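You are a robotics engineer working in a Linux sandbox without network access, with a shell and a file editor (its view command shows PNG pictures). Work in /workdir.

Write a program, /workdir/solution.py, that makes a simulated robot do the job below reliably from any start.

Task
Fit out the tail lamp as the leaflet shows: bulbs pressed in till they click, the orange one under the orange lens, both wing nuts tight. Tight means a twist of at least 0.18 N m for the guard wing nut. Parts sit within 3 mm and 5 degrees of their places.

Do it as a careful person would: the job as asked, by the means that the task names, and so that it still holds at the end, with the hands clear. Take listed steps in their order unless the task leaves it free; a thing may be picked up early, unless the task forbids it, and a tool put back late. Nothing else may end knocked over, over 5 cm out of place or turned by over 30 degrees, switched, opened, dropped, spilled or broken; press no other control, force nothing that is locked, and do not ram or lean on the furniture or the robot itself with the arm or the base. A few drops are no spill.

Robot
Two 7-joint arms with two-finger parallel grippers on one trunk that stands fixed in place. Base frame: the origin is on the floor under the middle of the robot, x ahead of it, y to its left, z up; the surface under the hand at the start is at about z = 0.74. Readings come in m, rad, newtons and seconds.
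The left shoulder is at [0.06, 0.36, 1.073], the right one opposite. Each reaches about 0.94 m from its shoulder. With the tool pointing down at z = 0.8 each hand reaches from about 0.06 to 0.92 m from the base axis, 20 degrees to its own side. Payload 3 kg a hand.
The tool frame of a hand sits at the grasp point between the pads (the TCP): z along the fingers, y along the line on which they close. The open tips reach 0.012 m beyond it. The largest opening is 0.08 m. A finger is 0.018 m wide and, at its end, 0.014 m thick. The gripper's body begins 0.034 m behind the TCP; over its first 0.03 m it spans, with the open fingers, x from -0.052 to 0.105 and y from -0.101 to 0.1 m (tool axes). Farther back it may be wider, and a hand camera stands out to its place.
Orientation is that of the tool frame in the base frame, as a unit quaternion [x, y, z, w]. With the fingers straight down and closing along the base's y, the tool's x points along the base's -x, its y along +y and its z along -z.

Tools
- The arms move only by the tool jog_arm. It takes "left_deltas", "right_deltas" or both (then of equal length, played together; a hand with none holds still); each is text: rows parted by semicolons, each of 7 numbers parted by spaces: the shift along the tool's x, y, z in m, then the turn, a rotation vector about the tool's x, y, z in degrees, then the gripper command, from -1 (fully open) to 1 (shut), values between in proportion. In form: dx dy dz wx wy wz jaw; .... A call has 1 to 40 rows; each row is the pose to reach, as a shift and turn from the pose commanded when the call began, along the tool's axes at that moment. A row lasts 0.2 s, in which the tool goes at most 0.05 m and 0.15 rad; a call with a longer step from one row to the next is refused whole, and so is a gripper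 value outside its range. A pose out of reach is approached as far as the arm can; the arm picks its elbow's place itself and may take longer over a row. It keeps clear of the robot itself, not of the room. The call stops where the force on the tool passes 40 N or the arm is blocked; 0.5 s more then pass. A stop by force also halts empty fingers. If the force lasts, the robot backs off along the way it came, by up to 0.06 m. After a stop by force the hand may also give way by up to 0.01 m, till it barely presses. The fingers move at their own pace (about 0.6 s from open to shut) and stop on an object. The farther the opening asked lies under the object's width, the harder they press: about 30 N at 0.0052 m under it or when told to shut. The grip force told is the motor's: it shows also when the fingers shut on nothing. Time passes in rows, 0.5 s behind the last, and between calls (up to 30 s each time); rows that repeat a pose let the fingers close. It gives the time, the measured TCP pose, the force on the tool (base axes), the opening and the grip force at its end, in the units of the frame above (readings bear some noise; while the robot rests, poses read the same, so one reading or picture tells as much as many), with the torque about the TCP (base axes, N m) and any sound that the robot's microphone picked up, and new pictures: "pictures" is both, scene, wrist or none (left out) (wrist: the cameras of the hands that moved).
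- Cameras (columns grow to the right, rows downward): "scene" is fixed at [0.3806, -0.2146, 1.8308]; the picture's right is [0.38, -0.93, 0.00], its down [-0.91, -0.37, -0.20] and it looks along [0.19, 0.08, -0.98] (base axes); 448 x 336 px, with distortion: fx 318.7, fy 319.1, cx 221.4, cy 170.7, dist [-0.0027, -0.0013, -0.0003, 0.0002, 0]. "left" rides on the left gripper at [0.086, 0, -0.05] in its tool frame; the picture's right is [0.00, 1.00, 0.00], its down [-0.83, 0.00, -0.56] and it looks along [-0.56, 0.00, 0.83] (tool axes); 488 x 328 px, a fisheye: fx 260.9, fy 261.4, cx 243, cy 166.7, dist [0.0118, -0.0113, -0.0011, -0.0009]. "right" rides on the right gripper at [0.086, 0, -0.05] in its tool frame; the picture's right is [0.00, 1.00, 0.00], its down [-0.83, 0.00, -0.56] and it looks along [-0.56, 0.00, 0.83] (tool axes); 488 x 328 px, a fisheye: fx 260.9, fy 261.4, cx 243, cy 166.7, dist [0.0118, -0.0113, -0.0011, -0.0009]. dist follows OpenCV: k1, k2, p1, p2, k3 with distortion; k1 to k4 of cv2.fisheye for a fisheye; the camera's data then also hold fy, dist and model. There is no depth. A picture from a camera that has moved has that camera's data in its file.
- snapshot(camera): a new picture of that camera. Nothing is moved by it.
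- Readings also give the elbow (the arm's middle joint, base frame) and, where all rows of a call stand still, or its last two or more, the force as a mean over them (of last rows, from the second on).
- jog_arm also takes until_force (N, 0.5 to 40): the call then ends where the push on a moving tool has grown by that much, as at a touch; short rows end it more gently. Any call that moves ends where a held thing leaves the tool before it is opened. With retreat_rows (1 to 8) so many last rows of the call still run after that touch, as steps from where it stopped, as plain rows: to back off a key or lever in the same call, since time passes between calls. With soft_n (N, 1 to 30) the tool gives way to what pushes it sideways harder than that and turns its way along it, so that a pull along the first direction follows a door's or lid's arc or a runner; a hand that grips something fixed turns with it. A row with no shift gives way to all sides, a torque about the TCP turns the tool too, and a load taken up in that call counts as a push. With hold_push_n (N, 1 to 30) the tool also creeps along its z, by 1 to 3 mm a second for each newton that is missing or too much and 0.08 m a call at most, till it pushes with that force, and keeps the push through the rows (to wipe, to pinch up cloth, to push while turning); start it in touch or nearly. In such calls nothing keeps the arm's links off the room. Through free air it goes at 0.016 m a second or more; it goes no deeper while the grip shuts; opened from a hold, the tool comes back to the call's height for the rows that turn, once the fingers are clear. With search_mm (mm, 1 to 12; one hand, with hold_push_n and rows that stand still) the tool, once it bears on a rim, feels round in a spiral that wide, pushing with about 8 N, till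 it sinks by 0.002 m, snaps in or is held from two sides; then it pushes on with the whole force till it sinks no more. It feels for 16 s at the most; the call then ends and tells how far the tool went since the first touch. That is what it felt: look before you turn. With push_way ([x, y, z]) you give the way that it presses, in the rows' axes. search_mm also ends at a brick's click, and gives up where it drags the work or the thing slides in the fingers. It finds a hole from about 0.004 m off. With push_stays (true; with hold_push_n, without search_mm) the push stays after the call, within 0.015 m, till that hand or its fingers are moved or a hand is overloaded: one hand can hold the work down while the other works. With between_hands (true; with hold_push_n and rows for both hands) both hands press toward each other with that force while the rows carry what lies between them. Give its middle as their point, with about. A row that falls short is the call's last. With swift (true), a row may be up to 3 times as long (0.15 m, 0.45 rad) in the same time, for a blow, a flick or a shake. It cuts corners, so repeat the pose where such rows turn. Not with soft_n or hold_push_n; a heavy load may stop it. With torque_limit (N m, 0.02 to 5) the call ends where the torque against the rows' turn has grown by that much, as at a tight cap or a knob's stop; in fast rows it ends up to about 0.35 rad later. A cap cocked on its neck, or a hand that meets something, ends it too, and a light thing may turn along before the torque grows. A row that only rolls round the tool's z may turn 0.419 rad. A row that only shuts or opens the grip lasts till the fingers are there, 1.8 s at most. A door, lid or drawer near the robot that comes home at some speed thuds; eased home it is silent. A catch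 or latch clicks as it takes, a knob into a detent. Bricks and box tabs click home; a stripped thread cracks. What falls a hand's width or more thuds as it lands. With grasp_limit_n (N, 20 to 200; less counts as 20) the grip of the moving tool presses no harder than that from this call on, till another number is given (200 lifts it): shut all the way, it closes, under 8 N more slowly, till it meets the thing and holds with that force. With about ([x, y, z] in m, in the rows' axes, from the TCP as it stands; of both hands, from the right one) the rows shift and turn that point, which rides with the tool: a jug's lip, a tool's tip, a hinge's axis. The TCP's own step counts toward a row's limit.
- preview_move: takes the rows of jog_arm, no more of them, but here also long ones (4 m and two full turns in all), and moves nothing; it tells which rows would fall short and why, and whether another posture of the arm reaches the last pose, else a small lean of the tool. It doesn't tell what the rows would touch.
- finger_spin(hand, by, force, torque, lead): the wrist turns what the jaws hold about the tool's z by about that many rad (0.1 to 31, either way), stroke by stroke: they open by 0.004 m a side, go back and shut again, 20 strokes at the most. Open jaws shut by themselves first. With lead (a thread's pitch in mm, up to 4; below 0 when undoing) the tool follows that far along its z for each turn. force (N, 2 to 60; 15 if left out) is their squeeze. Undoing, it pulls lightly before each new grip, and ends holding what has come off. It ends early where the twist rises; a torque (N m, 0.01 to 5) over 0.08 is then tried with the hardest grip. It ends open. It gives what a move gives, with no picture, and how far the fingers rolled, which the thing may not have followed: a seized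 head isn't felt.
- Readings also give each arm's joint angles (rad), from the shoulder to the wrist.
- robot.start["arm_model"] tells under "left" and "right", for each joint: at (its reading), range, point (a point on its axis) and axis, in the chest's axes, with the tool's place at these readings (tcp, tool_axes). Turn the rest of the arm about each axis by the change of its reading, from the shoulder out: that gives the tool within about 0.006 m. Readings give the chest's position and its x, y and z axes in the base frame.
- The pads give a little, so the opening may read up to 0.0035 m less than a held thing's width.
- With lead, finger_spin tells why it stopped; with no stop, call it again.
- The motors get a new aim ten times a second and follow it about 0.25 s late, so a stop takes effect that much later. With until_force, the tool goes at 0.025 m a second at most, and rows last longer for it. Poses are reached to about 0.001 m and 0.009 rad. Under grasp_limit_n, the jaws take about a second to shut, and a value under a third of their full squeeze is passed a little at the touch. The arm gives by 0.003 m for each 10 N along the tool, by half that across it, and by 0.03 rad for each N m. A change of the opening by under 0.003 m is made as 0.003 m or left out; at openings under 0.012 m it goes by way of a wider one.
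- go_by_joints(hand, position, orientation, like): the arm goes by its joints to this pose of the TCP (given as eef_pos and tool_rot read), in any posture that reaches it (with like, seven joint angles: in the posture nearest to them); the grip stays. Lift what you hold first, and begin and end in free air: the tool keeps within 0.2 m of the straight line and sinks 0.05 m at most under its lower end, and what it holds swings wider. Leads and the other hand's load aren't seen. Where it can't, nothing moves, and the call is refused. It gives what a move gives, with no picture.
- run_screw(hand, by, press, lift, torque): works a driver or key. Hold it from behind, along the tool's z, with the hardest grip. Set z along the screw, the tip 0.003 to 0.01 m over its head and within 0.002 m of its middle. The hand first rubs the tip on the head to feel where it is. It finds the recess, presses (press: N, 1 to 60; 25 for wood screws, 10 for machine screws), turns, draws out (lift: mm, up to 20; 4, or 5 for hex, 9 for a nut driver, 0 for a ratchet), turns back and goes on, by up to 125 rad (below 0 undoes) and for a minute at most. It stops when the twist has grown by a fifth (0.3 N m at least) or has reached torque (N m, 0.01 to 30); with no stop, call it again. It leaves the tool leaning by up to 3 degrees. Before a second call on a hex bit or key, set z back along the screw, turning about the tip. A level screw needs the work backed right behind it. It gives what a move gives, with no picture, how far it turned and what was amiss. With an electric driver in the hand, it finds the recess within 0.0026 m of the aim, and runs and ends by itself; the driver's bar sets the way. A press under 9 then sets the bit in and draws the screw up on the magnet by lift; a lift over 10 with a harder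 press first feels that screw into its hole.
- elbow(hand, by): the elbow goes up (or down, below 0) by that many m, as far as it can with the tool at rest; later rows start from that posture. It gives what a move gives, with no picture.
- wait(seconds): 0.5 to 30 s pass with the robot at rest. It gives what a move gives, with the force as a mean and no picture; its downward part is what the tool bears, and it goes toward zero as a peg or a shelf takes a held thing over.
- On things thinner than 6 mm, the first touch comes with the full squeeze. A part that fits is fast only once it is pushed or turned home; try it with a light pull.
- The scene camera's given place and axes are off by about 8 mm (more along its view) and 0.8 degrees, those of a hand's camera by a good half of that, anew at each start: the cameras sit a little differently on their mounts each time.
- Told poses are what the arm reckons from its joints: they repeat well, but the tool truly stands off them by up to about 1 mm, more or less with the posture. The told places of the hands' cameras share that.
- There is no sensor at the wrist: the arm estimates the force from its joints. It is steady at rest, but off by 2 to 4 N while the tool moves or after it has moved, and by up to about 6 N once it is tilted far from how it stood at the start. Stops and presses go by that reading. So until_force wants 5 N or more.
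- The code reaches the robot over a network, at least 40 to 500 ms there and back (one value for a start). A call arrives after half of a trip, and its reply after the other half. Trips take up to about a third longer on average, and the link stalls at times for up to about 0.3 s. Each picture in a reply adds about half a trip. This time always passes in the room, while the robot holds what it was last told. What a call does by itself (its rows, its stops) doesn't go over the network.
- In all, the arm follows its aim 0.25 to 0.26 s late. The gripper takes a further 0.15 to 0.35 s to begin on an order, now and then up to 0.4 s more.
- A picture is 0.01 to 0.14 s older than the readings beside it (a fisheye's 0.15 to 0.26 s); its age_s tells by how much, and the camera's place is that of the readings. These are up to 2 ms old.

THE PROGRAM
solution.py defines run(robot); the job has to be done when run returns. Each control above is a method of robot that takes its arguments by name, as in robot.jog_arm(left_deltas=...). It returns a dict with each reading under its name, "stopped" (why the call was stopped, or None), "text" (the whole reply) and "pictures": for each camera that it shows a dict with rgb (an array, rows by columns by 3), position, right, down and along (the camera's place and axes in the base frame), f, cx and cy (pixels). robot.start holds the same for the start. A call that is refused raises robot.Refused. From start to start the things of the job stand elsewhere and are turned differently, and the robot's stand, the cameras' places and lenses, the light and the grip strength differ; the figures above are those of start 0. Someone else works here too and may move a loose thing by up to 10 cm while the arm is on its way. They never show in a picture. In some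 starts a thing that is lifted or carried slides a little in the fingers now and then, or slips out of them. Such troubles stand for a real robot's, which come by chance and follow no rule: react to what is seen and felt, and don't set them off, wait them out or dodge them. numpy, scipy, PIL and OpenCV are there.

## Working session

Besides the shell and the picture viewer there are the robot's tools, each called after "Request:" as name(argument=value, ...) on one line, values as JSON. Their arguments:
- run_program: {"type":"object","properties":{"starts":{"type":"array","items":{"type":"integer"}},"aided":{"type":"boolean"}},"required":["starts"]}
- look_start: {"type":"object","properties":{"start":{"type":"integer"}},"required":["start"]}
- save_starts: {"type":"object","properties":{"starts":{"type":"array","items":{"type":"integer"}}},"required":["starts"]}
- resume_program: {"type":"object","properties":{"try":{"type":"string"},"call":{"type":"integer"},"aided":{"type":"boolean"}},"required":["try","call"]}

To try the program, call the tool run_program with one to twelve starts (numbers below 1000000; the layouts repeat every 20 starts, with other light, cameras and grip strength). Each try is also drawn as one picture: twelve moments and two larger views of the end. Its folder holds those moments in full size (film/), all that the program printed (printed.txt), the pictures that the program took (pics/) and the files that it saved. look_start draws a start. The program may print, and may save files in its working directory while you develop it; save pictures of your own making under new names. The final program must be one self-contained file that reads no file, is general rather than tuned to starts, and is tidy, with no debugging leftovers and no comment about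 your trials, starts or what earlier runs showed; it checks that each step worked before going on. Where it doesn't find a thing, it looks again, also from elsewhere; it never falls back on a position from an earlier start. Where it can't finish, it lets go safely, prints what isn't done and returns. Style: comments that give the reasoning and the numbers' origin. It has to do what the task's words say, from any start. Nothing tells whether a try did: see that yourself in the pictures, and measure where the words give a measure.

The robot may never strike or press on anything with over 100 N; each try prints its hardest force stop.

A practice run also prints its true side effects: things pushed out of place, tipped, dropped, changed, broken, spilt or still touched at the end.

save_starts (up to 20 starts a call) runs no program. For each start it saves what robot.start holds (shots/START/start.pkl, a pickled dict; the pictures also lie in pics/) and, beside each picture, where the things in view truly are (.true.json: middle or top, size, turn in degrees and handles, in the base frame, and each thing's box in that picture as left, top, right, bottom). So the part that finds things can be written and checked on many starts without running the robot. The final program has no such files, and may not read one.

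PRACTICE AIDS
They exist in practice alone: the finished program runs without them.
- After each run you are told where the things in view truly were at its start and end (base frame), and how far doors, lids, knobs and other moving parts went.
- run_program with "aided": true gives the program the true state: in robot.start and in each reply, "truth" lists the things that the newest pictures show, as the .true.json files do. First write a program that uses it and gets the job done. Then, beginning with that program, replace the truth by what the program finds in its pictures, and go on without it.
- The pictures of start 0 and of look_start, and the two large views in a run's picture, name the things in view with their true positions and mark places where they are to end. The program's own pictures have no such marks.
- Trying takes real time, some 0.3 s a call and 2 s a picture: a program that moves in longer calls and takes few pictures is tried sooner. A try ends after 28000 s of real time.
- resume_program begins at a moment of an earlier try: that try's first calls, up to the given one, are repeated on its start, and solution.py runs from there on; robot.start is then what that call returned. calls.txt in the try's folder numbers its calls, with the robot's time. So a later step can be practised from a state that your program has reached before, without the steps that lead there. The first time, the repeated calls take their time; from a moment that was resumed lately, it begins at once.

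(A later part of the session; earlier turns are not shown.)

Request:
run_program(starts=[0,1,2,4,7,9], aided=true)

```text
start 0: the program ran to its end; ended at 265 s after 157 calls; force stops 0; side effects: none; picture: runs/022_start0/film.png
truly, at the start (base frame, m): lamp guard middle [0.82, -0.03, 0.771], turned -90.0 degrees; reflector bowl middle [0.64, -0.378, 0.763], turned 157.0 degrees; orange lens middle [0.703, -0.076, 0.767], turned -7.0 degrees; reflector bowl middle [0.543, -0.421, 0.761], turned -39.0 degrees; red lens middle [0.703, 0.155, 0.767], turned 168.0 degrees; reflector bowl middle [0.759, -0.262, 0.763], turned 90.0 degrees; red lens middle [0.715, -0.18, 0.767], turned -90.0 degrees; reflector bowl middle [0.764, -0.407, 0.763], turned 115.0 degrees; white lens middle [0.715, 0.02, 0.767], turned -90.0 degrees; orange bulb middle [0.624, 0.402, 0.75], turned 88.0 degrees; clear bulb middle [0.496, 0.086, 0.75], turned -85.0 degrees; clear bulb middle [0.557, 0.239, 0.762], turned -154.0 degrees; clear bulb middle [0.519, 0.232, 0.75], turned 114.0 degrees; guard wing nut middle [0.686, 0.269, 0.759], turned 113.0 degrees; guard wing nut middle [0.732, 0.249, 0.759], turned 8.0 degrees; tail lamp housing middle [0.599, -0.024, 0.782], turned -90.0 degrees
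truly, at the end (base frame, m): lamp guard middle [0.82, -0.03, 0.771], turned -90.0 degrees; reflector bowl middle [0.64, -0.378, 0.763], turned 157.0 degrees; orange lens middle [0.703, -0.076, 0.767], turned -7.0 degrees; reflector bowl middle [0.543, -0.421, 0.761], turned -38.0 degrees; red lens middle [0.703, 0.155, 0.767], turned 168.0 degrees; reflector bowl middle [0.759, -0.262, 0.763], turned 90.0 degrees; red lens middle [0.715, -0.18, 0.767], turned -90.0 degrees; reflector bowl middle [0.764, -0.407, 0.763], turned 115.0 degrees; white lens middle [0.715, 0.02, 0.767], turned -90.0 degrees; orange bulb middle [0.603, 0.096, 0.787], turned -90.0 degrees; clear bulb middle [0.603, 0.012, 0.787], turned 90.0 degrees; clear bulb middle [0.557, 0.239, 0.762], turned -154.0 degrees; clear bulb middle [0.519, 0.232, 0.75], turned 114.0 degrees; guard wing nut middle [0.686, 0.269, 0.759], turned 113.0 degrees; guard wing nut middle [0.732, 0.249, 0.759], turned 8.0 degrees; tail lamp housing middle [0.599, -0.024, 0.782], turned -90.0 degrees
Trouble: the right hand did not get where it was sent (out of reach).
Trouble: the right hand did not get where it was sent (out of reach).
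Trouble: the right hand did not get where it was sent (stopped in row 2 (right hand): the arm was blocked; the commanded pose is n
GAVE UP orange bulb
CRASH Trouble('the right hand did not get where it was sent (stopped in row 3 (right hand): the arm was blocked; the commanded pose is now the measured one) ['run', 'survey', 'look_at', 'travel', 'park', 'travel', 'move']

start 1: the program ran to its end; ended at 352 s after 179 calls; force stops 2, the hardest at 56 N; side effects: none; picture: runs/022_start1/film.png
truly, at the start (base frame, m): lamp guard middle [0.82, -0.08, 0.771], turned -90.0 degrees; reflector bowl middle [0.525, -0.333, 0.758], turned -89.0 degrees; orange lens middle [0.715, -0.13, 0.767], turned -90.0 degrees; reflector bowl middle [0.642, -0.485, 0.762], turned 27.0 degrees; red lens middle [0.734, 0.056, 0.767], turned 180.0 degrees; reflector bowl middle [0.667, -0.349, 0.763], turned -4.0 degrees; red lens middle [0.715, -0.23, 0.767], turned -90.0 degrees; reflector bowl middle [0.81, -0.333, 0.763], turned 92.0 degrees; white lens middle [0.715, -0.03, 0.767], turned -90.0 degrees; orange bulb middle [0.64, 0.259, 0.762], turned -99.0 degrees; clear bulb middle [0.497, 0.256, 0.75], turned -5.0 degrees; clear bulb middle [0.491, 0.144, 0.75], turned 15.0 degrees; clear bulb middle [0.561, 0.211, 0.762], turned 102.0 degrees; guard wing nut middle [0.701, 0.201, 0.759], turned 14.0 degrees; guard wing nut middle [0.812, 0.195, 0.759], turned -90.0 degrees; tail lamp housing middle [0.599, -0.074, 0.782], turned -90.0 degrees
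truly, at the end (base frame, m): lamp guard middle [0.82, -0.08, 0.771], turned -90.0 degrees; reflector bowl middle [0.525, -0.333, 0.758], turned -89.0 degrees; orange lens middle [0.715, -0.13, 0.767], turned -90.0 degrees; reflector bowl middle [0.642, -0.485, 0.761], turned 27.0 degrees; red lens middle [0.734, 0.056, 0.767], turned 180.0 degrees; reflector bowl middle [0.667, -0.349, 0.763], turned -4.0 degrees; red lens middle [0.715, -0.23, 0.767], turned -90.0 degrees; reflector bowl middle [0.81, -0.333, 0.763], turned 92.0 degrees; white lens middle [0.715, -0.03, 0.767], turned -90.0 degrees; orange bulb middle [0.64, 0.258, 0.762], turned -107.0 degrees; clear bulb middle [0.603, -0.038, 0.787], turned 90.0 degrees; clear bulb middle [0.434, -0.043, 0.75], turned 167.0 degrees; clear bulb middle [0.559, 0.212, 0.762], turned 143.0 degrees; guard wing nut middle [0.699, 0.2, 0.759], turned 14.0 degrees; guard wing nut middle [0.812, 0.193, 0.759], turned -89.0 degrees; tail lamp housing middle [0.599, -0.074, 0.782], turned -90.0 degrees
Trouble: the right hand did not get where it was sent (out of reach).
Trouble: the bulb would not go into its socket.
Trouble: the right hand did not get where it was sent (out of reach).
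GAVE UP orange bulb
CRASH Trouble('the right hand did not get where it was sent (out of reach)') ['run', 'free_hands', 'let_go', 'shift', 'move']

start 2: the program ran to its end; ended at 259 s after 131 calls; force stops 1, the hardest at 50 N; side effects: none; picture: runs/022_start2/film.png
truly, at the start (base frame, m): lamp guard middle [0.77, 0.02, 0.771], turned -90.0 degrees; reflector bowl middle [0.478, -0.295, 0.758], turned -82.0 degrees; orange lens middle [0.665, -0.03, 0.767], turned -90.0 degrees; reflector bowl middle [0.558, -0.388, 0.761], turned 36.0 degrees; red lens middle [0.672, 0.198, 0.767], turned -6.0 degrees; reflector bowl middle [0.666, -0.258, 0.763], turned 179.0 degrees; red lens middle [0.677, -0.132, 0.767], turned -90.0 degrees; reflector bowl middle [0.715, -0.37, 0.763], turned 41.0 degrees; white lens middle [0.665, 0.07, 0.767], turned -90.0 degrees; orange bulb middle [0.461, 0.359, 0.75], turned 98.0 degrees; clear bulb middle [0.583, 0.369, 0.762], turned -66.0 degrees; clear bulb middle [0.474, 0.167, 0.75], turned 151.0 degrees; clear bulb middle [0.441, 0.295, 0.75], turned -98.0 degrees; guard wing nut middle [0.654, 0.41, 0.759], turned -30.0 degrees; guard wing nut middle [0.715, 0.374, 0.759], turned 171.0 degrees; tail lamp housing middle [0.549, 0.026, 0.782], turned -90.0 degrees
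truly, at the end (base frame, m): lamp guard middle [0.77, 0.02, 0.771], turned -90.0 degrees; reflector bowl middle [0.478, -0.295, 0.758], turned -82.0 degrees; orange lens middle [0.665, -0.03, 0.767], turned -90.0 degrees; reflector bowl middle [0.558, -0.388, 0.761], turned 36.0 degrees; red lens middle [0.672, 0.198, 0.767], turned -6.0 degrees; reflector bowl middle [0.666, -0.258, 0.763], turned 179.0 degrees; red lens middle [0.677, -0.132, 0.767], turned -90.0 degrees; reflector bowl middle [0.715, -0.37, 0.763], turned 41.0 degrees; white lens middle [0.665, 0.07, 0.767], turned -90.0 degrees; clear bulb middle [0.328, -0.098, 0.75], turned 152.0 degrees; clear bulb middle [0.474, 0.167, 0.75], turned 151.0 degrees; clear bulb middle [0.553, 0.062, 0.787], turned 91.0 degrees; guard wing nut middle [0.652, 0.411, 0.759], turned -30.0 degrees; guard wing nut middle [0.713, 0.374, 0.759], turned 172.0 degrees; tail lamp housing middle [0.549, 0.026, 0.782], turned -90.0 degrees
Trouble: the right hand did not get where it was sent (stopped in row 16 (right hand): the arm was blocked (forearm on something o
Trouble: the right hand did not get where it was sent (stopped in row 10 (right hand): the arm was blocked (forearm on something o
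Trouble: the right hand did not get where it was sent (stopped in row 4 (right hand): the arm was blocked (forearm on something ou
GAVE UP orange bulb
CRASH Trouble('the right hand did not get where it was sent (stopped in row 6 (right hand): the arm was blocked (forearm on something outside); the commande ['run', 'survey', 'look_at', 'travel', 'park', 'travel', 'move']

start 4: the program ran to its end; ended at 1332 s after 842 calls; force stops 3, the hardest at 48 N; side effects: none; picture: runs/022_start4/film.png
truly, at the start (base frame, m): lamp guard middle [0.77, -0.08, 0.771], turned -90.0 degrees; reflector bowl middle [0.462, -0.345, 0.751], turned -36.0 degrees; orange lens middle [0.646, -0.127, 0.767], turned 90.0 degrees; reflector bowl middle [0.584, -0.335, 0.763], turned 155.0 degrees; red lens middle [0.664, 0.099, 0.767], turned 71.0 degrees; reflector bowl middle [0.754, -0.379, 0.763], turned -44.0 degrees; red lens middle [0.665, -0.23, 0.767], turned -90.0 degrees; reflector bowl middle [0.637, -0.466, 0.763], turned 18.0 degrees; white lens middle [0.665, -0.03, 0.767], turned -90.0 degrees; orange bulb middle [0.597, 0.283, 0.762], turned -140.0 degrees; clear bulb middle [0.45, 0.072, 0.75], turned -49.0 degrees; clear bulb middle [0.459, -0.092, 0.75], turned -130.0 degrees; clear bulb middle [0.445, 0.032, 0.75], turned -82.0 degrees; guard wing nut middle [0.727, 0.31, 0.759], turned 103.0 degrees; guard wing nut middle [0.758, 0.18, 0.759], turned 174.0 degrees; tail lamp housing middle [0.549, -0.074, 0.782], turned -90.0 degrees
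truly, at the end (base frame, m): lamp guard middle [0.553, -0.08, 0.814], turned -90.0 degrees; orange lens middle [0.553, 0.046, 0.801], turned 135.0 degrees; reflector bowl middle [0.322, 0.082, 0.751], turned -113.0 degrees; red lens middle [0.553, -0.038, 0.801], turned 61.0 degrees; red lens middle [0.553, -0.122, 0.801], turned -90.0 degrees; white lens middle [0.553, -0.205, 0.801], turned -90.0 degrees; clear bulb middle [0.373, -0.026, 0.75], turned -3.0 degrees; clear bulb middle [0.445, 0.032, 0.75], turned -82.0 degrees; guard wing nut middle [0.738, 0.337, 0.747], turned -178.0 degrees; guard wing nut middle [0.422, 0.241, 0.746], turned -79.0 degrees
Trouble: the right hand did not get where it was sent (out of reach).
Trouble: the right hand did not get where it was sent (out of reach).
Trouble: the right hand did not get where it was sent (stopped in row 22 (right hand): the force on the tool passed its limit at 4
GAVE UP orange bulb
Trouble: the hand has no room to set the bowl in.
Trouble: the hand has no room to set the bowl in.
Trouble: the hand has no room to set the bowl in.
GAVE UP bowl
Trouble: the grip on the wing nut reads 12.6 mm.
Trouble: the wing nut slipped out of the left hand.
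Trouble: the wing nut could not be brought to lie well.
GAVE UP wing nut
END 842

start 7: the program ran to its end; ended at 225 s after 120 calls; force stops 0; side effects: none; picture: runs/022_start7/film.png
truly, at the start (base frame, m): lamp guard middle [0.82, 0.02, 0.771], turned -90.0 degrees; reflector bowl middle [0.505, -0.362, 0.751], turned -14.0 degrees; orange lens middle [0.715, -0.03, 0.767], turned -90.0 degrees; reflector bowl middle [0.594, -0.344, 0.763], turned -134.0 degrees; red lens middle [0.714, 0.183, 0.767], turned -27.0 degrees; reflector bowl middle [0.822, -0.22, 0.763], turned 65.0 degrees; red lens middle [0.715, -0.13, 0.767], turned -90.0 degrees; reflector bowl middle [0.775, -0.339, 0.763], turned -116.0 degrees; white lens middle [0.715, 0.07, 0.767], turned -90.0 degrees; orange bulb middle [0.548, 0.326, 0.762], turned 162.0 degrees; clear bulb middle [0.449, 0.347, 0.75], turned -161.0 degrees; clear bulb middle [0.515, 0.261, 0.75], turned -21.0 degrees; clear bulb middle [0.642, 0.387, 0.762], turned 115.0 degrees; guard wing nut middle [0.767, 0.365, 0.759], turned -3.0 degrees; guard wing nut middle [0.727, 0.315, 0.759], turned 11.0 degrees; tail lamp housing middle [0.599, 0.026, 0.782], turned -90.0 degrees
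truly, at the end (base frame, m): lamp guard middle [0.82, 0.02, 0.771], turned -90.0 degrees; reflector bowl middle [0.505, -0.362, 0.751], turned -14.0 degrees; orange lens middle [0.715, -0.03, 0.767], turned -90.0 degrees; reflector bowl middle [0.594, -0.344, 0.763], turned -134.0 degrees; red lens middle [0.714, 0.183, 0.767], turned -27.0 degrees; reflector bowl middle [0.822, -0.22, 0.763], turned 65.0 degrees; red lens middle [0.715, -0.13, 0.767], turned -90.0 degrees; reflector bowl middle [0.775, -0.339, 0.763], turned -116.0 degrees; white lens middle [0.715, 0.07, 0.767], turned -90.0 degrees; orange bulb middle [0.548, 0.326, 0.762], turned 162.0 degrees; clear bulb middle [0.603, 0.062, 0.787], turned -90.0 degrees; clear bulb middle [0.603, -0.022, 0.787], turned 90.0 degrees; clear bulb middle [0.642, 0.387, 0.762], turned 115.0 degrees; guard wing nut middle [0.767, 0.365, 0.759], turned -3.0 degrees; guard wing nut middle [0.727, 0.315, 0.759], turned 11.0 degrees; tail lamp job board middle [0.705, 0.02, 0.751], turned -90.0 degrees
Trouble: the right hand did not get where it was sent (stopped in row 7 (right hand): the arm was blocked; the commanded pose is n
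Trouble: the right hand did not get where it was sent (stopped in row 7 (right hand): the arm was blocked (forearm on something ou
Trouble: the right hand did not get where it was sent (stopped in row 6 (right hand): the arm was blocked (forearm on something ou
GAVE UP orange bulb
CRASH Trouble('the right hand did not get where it was sent (out of reach)') ['run', 'survey', 'look_at', 'travel', 'move']

start 9: the program ran to its end; ended at 384 s after 250 calls; force stops 0; side effects: none; picture: runs/022_start9/film.png
truly, at the start (base frame, m): lamp guard middle [0.82, -0.08, 0.771], turned -90.0 degrees; reflector bowl middle [0.595, -0.33, 0.763], turned -90.0 degrees; orange lens middle [0.715, -0.13, 0.767], turned -90.0 degrees; reflector bowl middle [0.51, -0.357, 0.751], turned 34.0 degrees; red lens middle [0.715, 0.07, 0.767], turned -90.0 degrees; reflector bowl middle [0.733, -0.325, 0.763], turned -62.0 degrees; red lens middle [0.715, -0.23, 0.767], turned -90.0 degrees; reflector bowl middle [0.659, -0.44, 0.763], turned 49.0 degrees; white lens middle [0.715, -0.03, 0.767], turned -90.0 degrees; orange bulb middle [0.631, 0.296, 0.762], turned -156.0 degrees; clear bulb middle [0.498, 0.159, 0.75], turned -143.0 degrees; clear bulb middle [0.621, 0.22, 0.762], turned 166.0 degrees; clear bulb middle [0.493, 0.208, 0.75], turned 169.0 degrees; guard wing nut middle [0.776, 0.328, 0.75], turned -68.0 degrees; guard wing nut middle [0.713, 0.273, 0.759], turned 134.0 degrees; tail lamp housing middle [0.599, -0.074, 0.782], turned -90.0 degrees
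truly, at the end (base frame, m): lamp guard middle [0.82, -0.08, 0.771], turned -90.0 degrees; reflector bowl middle [0.595, -0.33, 0.763], turned -90.0 degrees; orange lens middle [0.715, -0.13, 0.767], turned -90.0 degrees; reflector bowl middle [0.488, -0.271, 0.751], turned 33.0 degrees; red lens middle [0.715, 0.07, 0.767], turned -90.0 degrees; reflector bowl middle [0.603, 0.046, 0.773], turned -61.0 degrees; red lens middle [0.715, -0.23, 0.767], turned -90.0 degrees; reflector bowl middle [0.659, -0.44, 0.763], turned 49.0 degrees; white lens middle [0.715, -0.03, 0.767], turned -90.0 degrees; orange bulb middle [0.603, 0.046, 0.787], turned 90.0 degrees; clear bulb middle [0.426, -0.012, 0.75], turned -32.0 degrees; clear bulb middle [0.621, 0.22, 0.762], turned 166.0 degrees; clear bulb middle [0.603, -0.038, 0.787], turned 90.0 degrees; guard wing nut middle [0.776, 0.328, 0.75], turned -67.0 degrees; guard wing nut middle [0.713, 0.273, 0.759], turned 134.0 degrees; tail lamp housing middle [0.599, -0.074, 0.782], turned -90.0 degrees
Trouble: the right hand did not get where it was sent (out of reach).
Trouble: the right hand did not get where it was sent (out of reach).
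Trouble: the right hand did not get where it was sent (stopped in row 5 (right hand): the arm was blocked (forearm on something ou
GAVE UP orange bulb
Trouble: the right hand did not get where it was sent (stopped in row 10 (right hand): the arm was blocked (forearm on something o
Trouble: the right hand did not get where it was sent (stopped in row 3 (right hand): the arm was blocked (forearm on something ou
Trouble: the right hand did not get where it was sent (stopped in row 9 (right hand): the arm was blocked (forearm on something ou
GAVE UP bowl
CRASH Trouble('the right hand did not get where it was sent (stopped in row 6 (right hand): the arm was blocked (forearm on something outside); the commande ['run', 'survey', 'look_at', 'travel', 'move']
```

```bash
cd /workdir; grep " r " runs/022_start0/joints.txt | cut -c1-230 | sed -n 1,75p
```

```text
2 4 r 7 [0.565 0.    1.005] j [19. 24. 17. 95.  2. 75. 34.] el [ 0.24 -0.27  1.33] []
5 8 r 6 [ 0.641 -0.144  0.887] j [ 9. 43. 11. 81.  2. 85. 19.] el [ 0.33 -0.3   1.25] []
7 12 r 17 [ 0.607 -0.126  0.865] j [  3.  27.  22. 116. -22.  43. -51.] el [ 0.27 -0.32  1.32] []
9 16 r 13 [0.582 0.047 0.888] j [ 28.  32.  11. 101.  -8.  47.  43.] el [ 0.26 -0.23  1.3 ] []
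11 19 r 12 [ 0.609 -0.033  0.864] j [ 32.  30.  -2. 109.   9.  40. 104.] el [ 0.26 -0.24  1.3 ] []
13 22 r 12 [ 0.421 -0.445  0.999] j [  6. -27. -20. 156. -11.  50.  -5.] el [-0.01 -0.4   1.39] []
33 55 r 12 [ 0.682 -0.061  0.932] j [27. 33. -1. 92.  1. 55. 25.] el [ 0.28 -0.25  1.29] []
35 58 r 8 [ 0.669 -0.351  0.941] j [  7.  21.  -7. 109.   3.  55.  -1.] el [ 0.25 -0.35  1.34] []
37 59 r 4 [ 0.568 -0.35   0.946] j [  8.  13.  -7. 118.   2.  69.  -0.] el [ 0.21 -0.35  1.36] []
39 65 r 6 [ 0.419 -0.44   1.   ] j [  2. -27. -15. 157.  -9.  50.  -6.] el [-0.01 -0.38  1.39] []
61 99 r 22 [ 0.494 -0.045  0.994] j [  58.   -0.  -30.  137.   69.   42. -115.] el [ 0.13 -0.32  1.39] []
62 100 r 2 [ 0.493 -0.044  0.997] j [  59.   -1.  -30.  137.   68.   41. -114.] el [ 0.13 -0.32  1.39] []
63 102 r 2 [ 0.494 -0.045  0.996] j [  58.   -1.  -30.  137.   69.   42. -115.] el [ 0.13 -0.32  1.39] []
64 103 r 2 [ 0.493 -0.044  0.997] j [  58.   -1.  -30.  137.   69.   42. -114.] el [ 0.13 -0.32  1.39] []
65 104 r 2 [ 0.493 -0.044  0.996] j [  59.   -1.  -30.  137.   69.   41. -115.] el [ 0.13 -0.32  1.39] []
66 106 r 7 [ 0.493 -0.02   0.971] j [  59.    5.  -28.  135.   75.   41. -118.] el [ 0.14 -0.3   1.38] []
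67 107 r 1 [ 0.493 -0.02   0.971] j [  59.    5.  -28.  135.   75.   41. -118.] el [ 0.14 -0.29  1.38] []
70 111 r 2 [ 0.493 -0.014  0.973] j [  59.    5.  -27.  134.   75.   41. -117.] el [ 0.14 -0.29  1.38] []
72 115 r 6 [ 0.493 -0.013  0.974] j [  56.    5.  -24.  134.   74.   40. -207.] el [ 0.14 -0.3   1.38] []
73 116 r 1 [ 0.493 -0.014  0.974] j [  56.    5.  -24.  134.   75.   40. -207.] el [ 0.14 -0.3   1.38] []
75 119 r 10 [ 0.494 -0.014  0.974] j [ 61.   5. -29. 134.  75.  41. -27.] el [ 0.14 -0.29  1.38] []
76 120 r 1 [ 0.493 -0.014  0.974] j [ 61.   5. -29. 134.  75.  41. -27.] el [ 0.14 -0.29  1.38] []
80 133 r 27 [0.604 0.096 0.833] j [  59.   48.  -23.   86.   23.   50. -117.] el [ 0.24 -0.13  1.23] []
81 134 r 2 [0.603 0.097 0.833] j [  59.   48.  -23.   87.   23.   50. -117.] el [ 0.24 -0.13  1.23] []
82 136 r 9 [0.602 0.097 0.807] j [  59.   51.  -24.   86.   25.   48. -118.] el [ 0.24 -0.12  1.21] []
83 144 r 10 [0.603 0.096 0.805] j [  58.   50.  -22.   87.   24.   46. -119.] el [ 0.24 -0.13  1.22] []
84 146 r 10 [0.603 0.096 0.803] j [  58.   50.  -21.   87.   24.   45. -119.] el [ 0.24 -0.13  1.21] []
85 148 r 1 [0.603 0.096 0.802] j [  58.   50.  -21.   87.   24.   45. -119.] el [ 0.24 -0.13  1.22] []
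86 150 r 3 [0.603 0.095 0.828] j [  58.   47.  -22.   88.   23.   47. -118.] el [ 0.24 -0.14  1.23] []
87 151 r 1 [0.603 0.095 0.828] j [  58.   47.  -22.   88.   23.   47. -118.] el [ 0.24 -0.14  1.23] []
88 152 r 3 [0.603 0.094 0.869] j [  58.   43.  -23.   89.   21.   50. -117.] el [ 0.23 -0.15  1.25] []
89 157 r 20 [ 0.683 -0.068  0.932] j [ 65.  46. -52.  91.  39.  63.   3.] el [ 0.23 -0.15  1.26] []
91 160 r 10 [ 0.666 -0.43   0.938] j [ 46.  38. -60. 107.  36.  63. -29.] el [ 0.27 -0.25  1.3 ] []
93 161 r 4 [ 0.568 -0.429  0.948] j [ 54.  31. -67. 116.  25.  74. -26.] el [ 0.23 -0.25  1.33] []
95 163 r 5 [ 0.42 -0.44  1.  ] j [ 115.   41. -128.  155.   37.   59.  -41.] el [ 0.05 -0.18  1.34] []
118 198 r 22 [ 0.494 -0.048  0.995] j [ 138.    2. -110.  137.   70.   43. -116.] el [ 0.13 -0.32  1.39] []
119 200 r 8 [ 0.493 -0.022  0.97 ] j [ 143.  -12. -109.  136.   64.   30. -113.] el [ 0.18 -0.35  1.38] []
120 201 r 1 [ 0.493 -0.022  0.969] j [ 143.  -12. -109.  136.   64.   30. -113.] el [ 0.18 -0.35  1.38] []
123 205 r 2 [ 0.494 -0.015  0.975] j [ 143.  -12. -109.  136.   63.   30. -112.] el [ 0.18 -0.35  1.38] []
125 209 r 6 [ 0.494 -0.014  0.974] j [ 131.  -27.  -96.  139.   41.   18. -187.] el [ 0.22 -0.42  1.35] []
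126 210 r 1 [ 0.493 -0.014  0.974] j [ 132.  -27.  -96.  138.   40.   18. -187.] el [ 0.22 -0.42  1.35] []
128 213 r 10 [ 0.493 -0.014  0.974] j [ 144.  -12. -109.  136.   64.   30.  -23.] el [ 0.18 -0.35  1.38] []
129 214 r 1 [ 0.493 -0.014  0.974] j [ 144.  -11. -109.  136.   64.   30.  -23.] el [ 0.18 -0.35  1.38] []
133 226 r 22 [0.603 0.013 0.833] j [ 164.  -63. -117.   97.  -64.   63.  -35.] el [ 0.37 -0.37  1.18] []
134 227 r 2 [0.604 0.013 0.833] j [ 164.  -64. -116.   97.  -63.   63.  -36.] el [ 0.37 -0.37  1.18] []
135 230 r 9 [0.604 0.013 0.807] j [ 164.  -66. -118.   96.  -67.   62.  -34.] el [ 0.37 -0.37  1.16] []
136 236 r 10 [0.603 0.011 0.804] j [ 163.  -67. -118.   98.  -69.   61.  -33.] el [ 0.37 -0.38  1.16] []
137 239 r 10 [0.603 0.013 0.8  ] j [ 164.  -67. -118.   97.  -69.   60.  -33.] el [ 0.37 -0.38  1.16] []
138 242 r 1 [0.603 0.013 0.8  ] j [ 164.  -67. -118.   97.  -69.   60.  -33.] el [ 0.37 -0.38  1.16] []
139 243 r 4 [0.602 0.01  0.826] j [ 162.  -65. -116.   99.  -67.   62.  -34.] el [ 0.37 -0.38  1.17] []
140 244 r 1 [0.602 0.01  0.826] j [ 162.  -65. -116.   99.  -67.   62.  -34.] el [ 0.37 -0.38  1.17] []
141 245 r 3 [0.601 0.01  0.866] j [ 160.  -62. -112.  100.  -65.   65.  -35.] el [ 0.36 -0.39  1.19] []
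142 249 r 15 [ 0.582 -0.06   0.933] j [ 150.  -41. -113.  112.  -45.   58.   59.] el [ 0.3  -0.41  1.29] []
144 252 r 8 [ 0.568 -0.35   0.939] j [103. -35. -99. 128. -41.  59.  30.] el [ 0.18 -0.53  1.32] []
146 253 r 4 [ 0.467 -0.349  0.947] j [ 89. -35. -85. 137. -33.  73.  28.] el [ 0.14 -0.54  1.34] []
148 254 r 4 [ 0.466 -0.35   0.949] j [ 89. -35. -85. 137. -33.  73.  28.] el [ 0.14 -0.54  1.34] []
149 255 r 1 [ 0.466 -0.35   0.949] j [ 89. -35. -85. 137. -33.  73.  28.] el [ 0.14 -0.54  1.34] []
150 256 r 3 [ 0.479 -0.35   0.986] j [ 87. -35. -81. 133. -30.  78.  27.] el [ 0.13 -0.53  1.34] []
151 259 r 10 [ 0.712 -0.053  0.933] j [ 164.  -59. -117.   79.  -53.   74.   50.] el [ 0.36 -0.37  1.2 ] []
153 261 r 7 [ 0.697 -0.287  0.938] j [ 133.  -52. -111.   98.  -50.   72.   35.] el [ 0.3  -0.5   1.24] []
155 263 r 4 [ 0.597 -0.285  0.948] j [ 125.  -48. -105.  107.  -39.   83.   35.] el [ 0.27 -0.52  1.27] []
157 265 r 7 [ 0.557 -0.318  0.96 ] j [109. -40. -97. 121. -37.  75.  32.] el [ 0.21 -0.53  1.31] []
```

```bash
cd /workdir && cut -c1-200 runs/022_start0/log.txt | head -60
```

```text
[   40   36] lamp [ 0.6034 -0.0297  0.7736] -0.16 bias [-0.79   -0.4226  0.    ]
[   40   36] == fit_bulb  call 23
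[   59   59] survey missing [] call 38
[   71   69]   inspect left ['orange bulb at [0.6235 0.4024 0.75  ] tilt 90 m0.83 | err [-0.5  0.4 -0. ] true tilt 90 yaw 88.0']
[   78   79]   inspect left ['clear bulb at [0.496 0.086 0.75 ] tilt 90 m0.94 | err [-0.  0. -0.] true tilt 90 yaw -85.0']
[   78   80]   pick left orange bulb call 52 tcp [0.6295 0.4022 0.756 ] lean 0 open 28 w 19 cost 0.0 feel 0
[   88   86]     shut left 0.0192 23.8 z 0.7561 F [1.0, 0.6, 0.5]
[  107  111]     shut right 0.0188 29.8 z 0.9714 F [-2.0, 1.4, -0.1]
[  116  122]     blade 55 [0.8 0.6] 0.40/0.028
[  120  127]     blade 55 [ 1.  -0.8] 0.60/0.033
[  136  148]     lowered right over -5.9 xy err [-0.7  0.3] at [0.603  0.0968 0.8131]
[  144  189]     push {'hold_push_n': 15, 'search_mm': 3} tcp [0.6029 0.0955 0.8051] F [-2.6, -0.3, 3.7] w 0.0188
[  144  205]    heard snap call 84
[  146  205]     push {'hold_push_n': 30} tcp [0.6028 0.0964 0.8027] F [-16.3, -9.4, 30.1] w 0.0188
[  150  215] Trouble: the right hand did not get where it was sent (out of reach).
[  150  215] RECOVER call 86
[  172  238] survey missing [('orange bulb', 1)] call 103
[  172  238] == fit_bulb  call 103
[  179  245]   inspect left ['clear bulb at [0.4963 0.0854 0.75  ] tilt 90 m0.94 | err [ 0.3 -0.6 -0. ] true tilt 90 yaw -85.0']
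[  179  246]   pick left clear bulb call 108 tcp [0.4942 0.0912 0.7578] lean 12 open 28 w 19 cost 2.5 feel 0
[  188  252]     shut left 0.0192 24.0 z 0.7583 F [0.6, 0.9, 1.2]
[  201  269]     shut right 0.0188 29.6 z 0.9694 F [-2.7, 0.7, -0.6]
[  210  281]     blade 13 [0.6 0.8] 0.30/0.024
[  214  287]     blade 13 [ 0.4 -0.8] 0.34/0.023
[  230  307]     lowered right over -6.2 xy err [ 0.2 -0.2] at [0.6034 0.0128 0.8131]
[  236  345]     push {'hold_push_n': 15, 'search_mm': 3} tcp [0.6029 0.0108 0.8037] F [-0.3, 1.9, 2.0] w 0.0188
[  236  360]    heard snap call 137
[  239  360]     push {'hold_push_n': 30} tcp [0.6032 0.0126 0.7999] F [-7.9, -2.8, 29.0] w 0.0192
[  243  370] Trouble: the right hand did not get where it was sent (out of reach).
[  243  370] RECOVER call 139
[  249  376]    elbow y rel -0.498 call 144
[  252  378]    elbow y rel -0.507 call 146
[  253  380]    stopped: stopped in row 2 (right hand): the arm was blocked; the commanded pose is now the measured one call 148
[  254  380] Trouble: the right hand did not get where it was sent (stopped in row 2 (right hand): the arm was blocked; the commanded pose is now the measured one).
[  254  380] GAVE UP orange bulb
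[  254  380] RECOVER call 148
[  263  388]    stopped: stopped in row 3 (right hand): the arm was blocked; the commanded pose is now the measured one call 157
[  265  388] Traceback (most recent call last):
  File "solution.py", line 1654, in run
    try: f.persist(step, lambda: not any(map(f.unfitted, kinds)))
         ~~~~~~~~~^^^^^^^^^^^^^^^^^^^^^^^^^^^^^^^^^^^^^^^^^^^^^^^
  File "solution.py", line 1532, in persist
    self.survey()
    ~~~~~~~~~~~^^
  File "solution.py", line 1611, in g
    out=f(s,*a,**k)
  File "solution.py", line 1080, in survey
    views.append(self.look_at(hand, self.bench.lamp.at(x + farther, y * spread, BOARD_Z), 0.28, 0, pitch))
                 ~~~~~~~~~~~~^^^^^^^^^^^^^^^^^^^^^^^^^^^^^^^^^^^^^^^^^^^^^^^^^^^^^^^^^^^^^^^^^^^^^^^^^^^^
  File "solution.py", line 1050, in look_at
    self.travel(hand, sighting(point, distance, turn(Z, yaw) @ turn(Y, pitch) @ DOWN))
    ~~~~~~~~~~~^^^^^^^^^^^^^^^^^^^^^^^^^^^^^^^^^^^^^^^^^^^^^^^^^^^^^^^^^^^^^^^^^^^^^^^
  File "solution.py", line 1027, in travel
    self.park(self.other(hand))
    ~~~~~~~~~^^^^^^^^^^^^^^^^^^
  File "solution.py", line 1022, in park
    self.travel(hand, (rest, DOWN), alone=False)
    ~~~~~~~~~~~^^^^^^^^^^^^^^^^^^^^^^^^^^^^^^^^^
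  File "solution.py", line 1041, in travel
    hand.move(*way_there, pose)
```

```bash
cd /workdir && for s in 1 2 7 9; do echo "--- $s"; grep -E "blade|lowered|push|heard|shut right|Trouble|stopped" runs/022_start$s/log.txt | cut -c1-170 | head -34; done
```

```text
--- 1
[   97   98]     shut right 0.019 26.6 z 0.9721 F [-3.5, -2.6, 0.0]
[  106  108]     blade 179 [0.2 0.6] 0.47/0.019
[  110  112]     blade 0 [-1.  -1.8] 0.48/0.017
[  125  131]     lowered right over -5.8 xy err [-0.4  0.4] at [ 0.6035 -0.0384  0.8131]
[  134  185]     push {'hold_push_n': 15, 'search_mm': 3} tcp [ 0.604  -0.038   0.8044] F [-3.2, -0.1, 3.2] w 0.0187
[  134  201]    heard snap call 76
[  137  201]     push {'hold_push_n': 30} tcp [ 0.6036 -0.0376  0.8023] F [-13.1, -7.8, 30.9] w 0.019
[  140  211] Trouble: the right hand did not get where it was sent (out of reach).
[  192  264]     shut right 0.019 27.2 z 0.9717 F [-1.1, -2.6, -1.0]
[  200  274]     blade 0 [-0.2  1.4] 0.46/0.025
[  204  280]     blade 0 [-2.  -0.8] 0.62/0.020
[  216  300]    stopped: stopped in row 2 (right hand): the force on the tool passed its limit at 56 N (the readings are from after the stop); the commanded pose is now t
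[  217  311]    stopped: stopped in row 2 (right hand): the force on the tool passed its limit at 40 N (the readings are from after the stop); the commanded pose is now t
[  221  322]     lowered right over 28.4 xy err [0.6 0.7] at [ 0.6035 -0.0391  0.8131]
[  238  410]     push {'hold_push_n': 15, 'search_mm': 3} tcp [ 0.6046 -0.0414  0.8412] F [0.4, 1.0, 9.9] w 0.0199
[  252  427]     blade 177 [0.6 2.2] 0.33/0.029
[  256  432]     blade 177 [-0.6 -2. ] 0.54/0.028
[  273  466]     lowered right over 12.1 xy err [ 0.4 -0.2] at [ 0.6035 -0.038   0.8131]
[  290  565]     push {'hold_push_n': 15, 'search_mm': 3} tcp [ 0.607  -0.0387  0.8251] F [-3.2, 3.7, 7.2] w 0.0192
[  305  585]     blade 168 [ 0.2 -2. ] 1.05/0.099
[  309  591]     blade 169 [-0.2  1.4] 0.96/0.126
[  322  609]     lowered right over 12.0 xy err [-0.1  0.3] at [ 0.6035 -0.038   0.8131]
[  339  706]     push {'hold_push_n': 15, 'search_mm': 3} tcp [ 0.6062 -0.0378  0.8248] F [-0.7, 3.1, 9.0] w 0.0192
[  341  710] Trouble: the bulb would not go into its socket.
[  348  720]     lowered right over 0.0 xy err [-0.3  0.7] at [ 0.426  -0.0683  0.7734]
[  350  722] Trouble: the right hand did not get where it was sent (out of reach).
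    raise Trouble(f"the {self.name} hand did not get where it was sent ({stopped or 'out of reach'})")
<run_path>.Trouble: the right hand did not get where it was sent (out of reach)
    except Trouble: print('GAVE UP',kinds[0].name); f.free_hands(); f.survey()
    raise Trouble(f"the {self.name} hand did not get where it was sent ({stopped or 'out of reach'})")
<run_path>.Trouble: the right hand did not get where it was sent (out of reach)
--- 2
[   98  104]    stopped: stopped in row 16 (right hand): the arm was blocked (forearm on something outside); the commanded pose is now the measured one call 54
[  103  104] Trouble: the right hand did not get where it was sent (stopped in row 16 (right hand): the arm was blocked (forearm on something outside); the commanded pose
[  114  119]     lowered left over 0.4 xy err [0.2 0.5] at [ 0.3775 -0.0123  0.7885]
[  179  181]     shut right 0.019 29.5 z 0.9725 F [1.1, 1.4, -2.1]
[  189  194]     blade 0 [-0.   0.8] 0.39/0.019
[  194  199]     blade 14 [-0.8 -1.2] 0.35/0.022
[  212  224]     lowered right over -0.6 xy err [-0. -0.] at [0.5533 0.0612 0.8131]
[  223  277]     push {'hold_push_n': 15, 'search_mm': 3} tcp [0.555  0.064  0.8094] F [0.2, 0.8, 0.8] w 0.019
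[  223  285]    stopped: stopped in row 4 (right hand): the force on the tool passed its limit at 50 N (the readings are from after the stop); the commanded pose is now t
[  224  285]     push {'hold_push_n': 30} tcp [0.5552 0.0642 0.8047] F [-2.1, -0.7, 1.0] w 0.019
[  229  297]     shut right 0.0 22.6 z 0.8446 F [0.0, 1.3, 0.6]
[  234  302]     lowered right over 0.8 xy err [ 0.3 -0.6] at [0.5533 0.0616 0.822 ]
[  234  327]    heard snap call 120
[  240  333]    stopped: stopped in row 10 (right hand): the arm was blocked (forearm on something outside); the commanded pose is now the measured one call 122
[  244  333] Trouble: the right hand did not get where it was sent (stopped in row 10 (right hand): the arm was blocked (forearm on something outside); the commanded pose
[  245  336]    stopped: stopped in row 4 (right hand): the arm was blocked (forearm on something outside); the commanded pose is now the measured one call 124
[  247  336] Trouble: the right hand did not get where it was sent (stopped in row 4 (right hand): the arm was blocked (forearm on something outside); the commanded pose 
[  256  345]    stopped: stopped in row 6 (right hand): the arm was blocked (forearm on something outside); the commanded pose is now the measured one call 131
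    raise Trouble(f"the {self.name} hand did not get where it was sent ({stopped or 'out of reach'})")
<run_path>.Trouble: the right hand did not get where it was sent (stopped in row 4 (right hand): the arm was blocked (forearm on something outside); the commanded pose is
    except Trouble: print('GAVE UP',kinds[0].name); f.free_hands(); f.survey()
    raise Trouble(f"the {self.name} hand did not get where it was sent ({stopped or 'out of reach'})")
<run_path>.Trouble: the right hand did not get where it was sent (stopped in row 6 (right hand): the arm was blocked (forearm on something outside); the commanded pose is
--- 7
[   95   97]     shut right 0.0187 35.2 z 0.9709 F [1.0, 0.0, 3.4]
[  104  109]     blade 12 [1.4 1. ] 0.31/0.023
[  108  116]     blade 11 [ 0.2 -1. ] 0.33/0.025
[  122  135]     lowered right over -6.4 xy err [-0.3  0.3] at [0.6032 0.0633 0.8131]
[  122  178]    heard snap call 71
[  129  178]     push {'hold_push_n': 15, 'search_mm': 3} tcp [0.6025 0.063  0.8038] F [-0.3, 2.4, 2.0] w 0.0187
[  163  220]     shut right 0.0187 34.6 z 0.9706 F [1.5, -0.8, 1.9]
[  172  232]     blade 10 [0.6 0.8] 0.33/0.025
[  176  237]     blade 10 [-0.8 -0.6] 0.26/0.028
[  191  257]     lowered right over -5.3 xy err [0.5 0.3] at [ 0.6034 -0.0216  0.8131]
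[  191  304]    heard snap call 104
[  199  304]     push {'hold_push_n': 15, 'search_mm': 3} tcp [ 0.6035 -0.0212  0.8058] F [0.5, 1.1, 2.6] w 0.0187
[  202  312]    stopped: stopped in row 7 (right hand): the arm was blocked; the commanded pose is now the measured one call 107
[  205  312] Trouble: the right hand did not get where it was sent (stopped in row 7 (right hand): the arm was blocked; the commanded pose is now the measured one).
[  210  318]    stopped: stopped in row 7 (right hand): the arm was blocked (forearm on something outside); the commanded pose is now the measured one call 112
[  213  318] Trouble: the right hand did not get where it was sent (stopped in row 7 (right hand): the arm was blocked (forearm on something outside); the commanded pose 
[  218  323]    stopped: stopped in row 6 (right hand): the arm was blocked (forearm on something outside); the commanded pose is now the measured one call 117
[  220  323] Trouble: the right hand did not get where it was sent (stopped in row 6 (right hand): the arm was blocked (forearm on something outside); the commanded pose 
    raise Trouble(f"the {self.name} hand did not get where it was sent ({stopped or 'out of reach'})")
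<run_path>.Trouble: the right hand did not get where it was sent (stopped in row 6 (right hand): the arm was blocked (forearm on something outside); the commanded pose is
    except Trouble: print('GAVE UP',kinds[0].name); f.free_hands(); f.survey()
    raise Trouble(f"the {self.name} hand did not get where it was sent ({stopped or 'out of reach'})")
<run_path>.Trouble: the right hand did not get where it was sent (out of reach)
--- 9
[   90   96]     shut right 0.0189 30.6 z 0.9718 F [1.1, -2.1, -0.2]
[   98  106]     blade 169 [1.  1.8] 0.26/0.032
[  102  112]     blade 169 [ 0.4 -2.6] 0.25/0.030
[  116  133]     lowered right over -5.4 xy err [-0.  -0.1] at [0.6025 0.0472 0.8131]
[  124  184]     push {'hold_push_n': 15, 'search_mm': 3} tcp [0.6019 0.0486 0.8042] F [-3.0, -1.9, 2.8] w 0.0189
[  124  201]    heard snap call 76
[  126  201]     push {'hold_push_n': 30} tcp [0.603  0.0494 0.7973] F [-10.1, -4.5, 28.1] w 0.0192
[  130  213] Trouble: the right hand did not get where it was sent (out of reach).
[  179  268]     shut right 0.0189 31.0 z 0.9712 F [-0.3, -1.4, 0.8]
[  187  277]     blade 169 [0.8 0.2] 0.18/0.016
[  191  282]     blade 169 [-0.  -0.6] 0.25/0.028
[  205  300]     lowered right over -5.8 xy err [-0.3  0.4] at [ 0.6025 -0.0371  0.8131]
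[  212  347]     push {'hold_push_n': 15, 'search_mm': 3} tcp [ 0.6016 -0.036   0.8043] F [0.3, -1.4, 2.5] w 0.0189
[  212  362]    heard snap call 129
[  215  362]     push {'hold_push_n': 30} tcp [ 0.6024 -0.0364  0.8018] F [-4.1, -6.8, 29.5] w 0.0189
[  219  372] Trouble: the right hand did not get where it was sent (out of reach).
[  265  420]     lowered left over 0.1 xy err [-0.2  1. ] at [0.4697 0.1584 0.756 ]
[  290  445]    stopped: stopped in row 5 (right hand): the arm was blocked (forearm on something outside); the commanded pose is now the measured one call 186
[  291  445] Trouble: the right hand did not get where it was sent (stopped in row 5 (right hand): the arm was blocked (forearm on something outside); the commanded pose 
[  300  457]     lowered left over 0.1 xy err [0.4 0.8] at [0.4274 0.009  0.7888]
[  346  504]     shut right 0.057 23.5 z 0.7786 F [-0.5, 0.1, 0.5]
[  355  521]     lowered right over 0.3 xy err [0.1 0.2] at [0.6024 0.0457 0.8051]
[  358  527]    stopped: stopped in row 10 (right hand): the arm was blocked (forearm on something outside); the commanded pose is now the measured one call 233
[  362  527] Trouble: the right hand did not get where it was sent (stopped in row 10 (right hand): the arm was blocked (forearm on something outside); the commanded pose
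[  368  534]    stopped: stopped in row 3 (right hand): the arm was blocked (forearm on something outside); the commanded pose is now the measured one call 240
[  369  534] Trouble: the right hand did not get where it was sent (stopped in row 3 (right hand): the arm was blocked (forearm on something outside); the commanded pose 
[  374  540]    stopped: stopped in row 9 (right hand): the arm was blocked (forearm on something outside); the commanded pose is now the measured one call 245
[  376  540] Trouble: the right hand did not get where it was sent (stopped in row 9 (right hand): the arm was blocked (forearm on something outside); the commanded pose 
[  376  540]    stopped: stopped in row 1 (right hand): the arm was blocked (forearm on something outside); the commanded pose is now the measured one call 246
[  381  545]    stopped: stopped in row 6 (right hand): the arm was blocked (forearm on something outside); the commanded pose is now the measured one call 250
    raise Trouble(f"the {self.name} hand did not get where it was sent ({stopped or 'out of reach'})")
<run_path>.Trouble: the right hand did not get where it was sent (stopped in row 9 (right hand): the arm was blocked (forearm on something outside); the commanded pose is
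    except Trouble: print('GAVE UP',kinds[0].name); f.free_hands(); f.survey()
    raise Trouble(f"the {self.name} hand did not get where it was sent ({stopped or 'out of reach'})")
```

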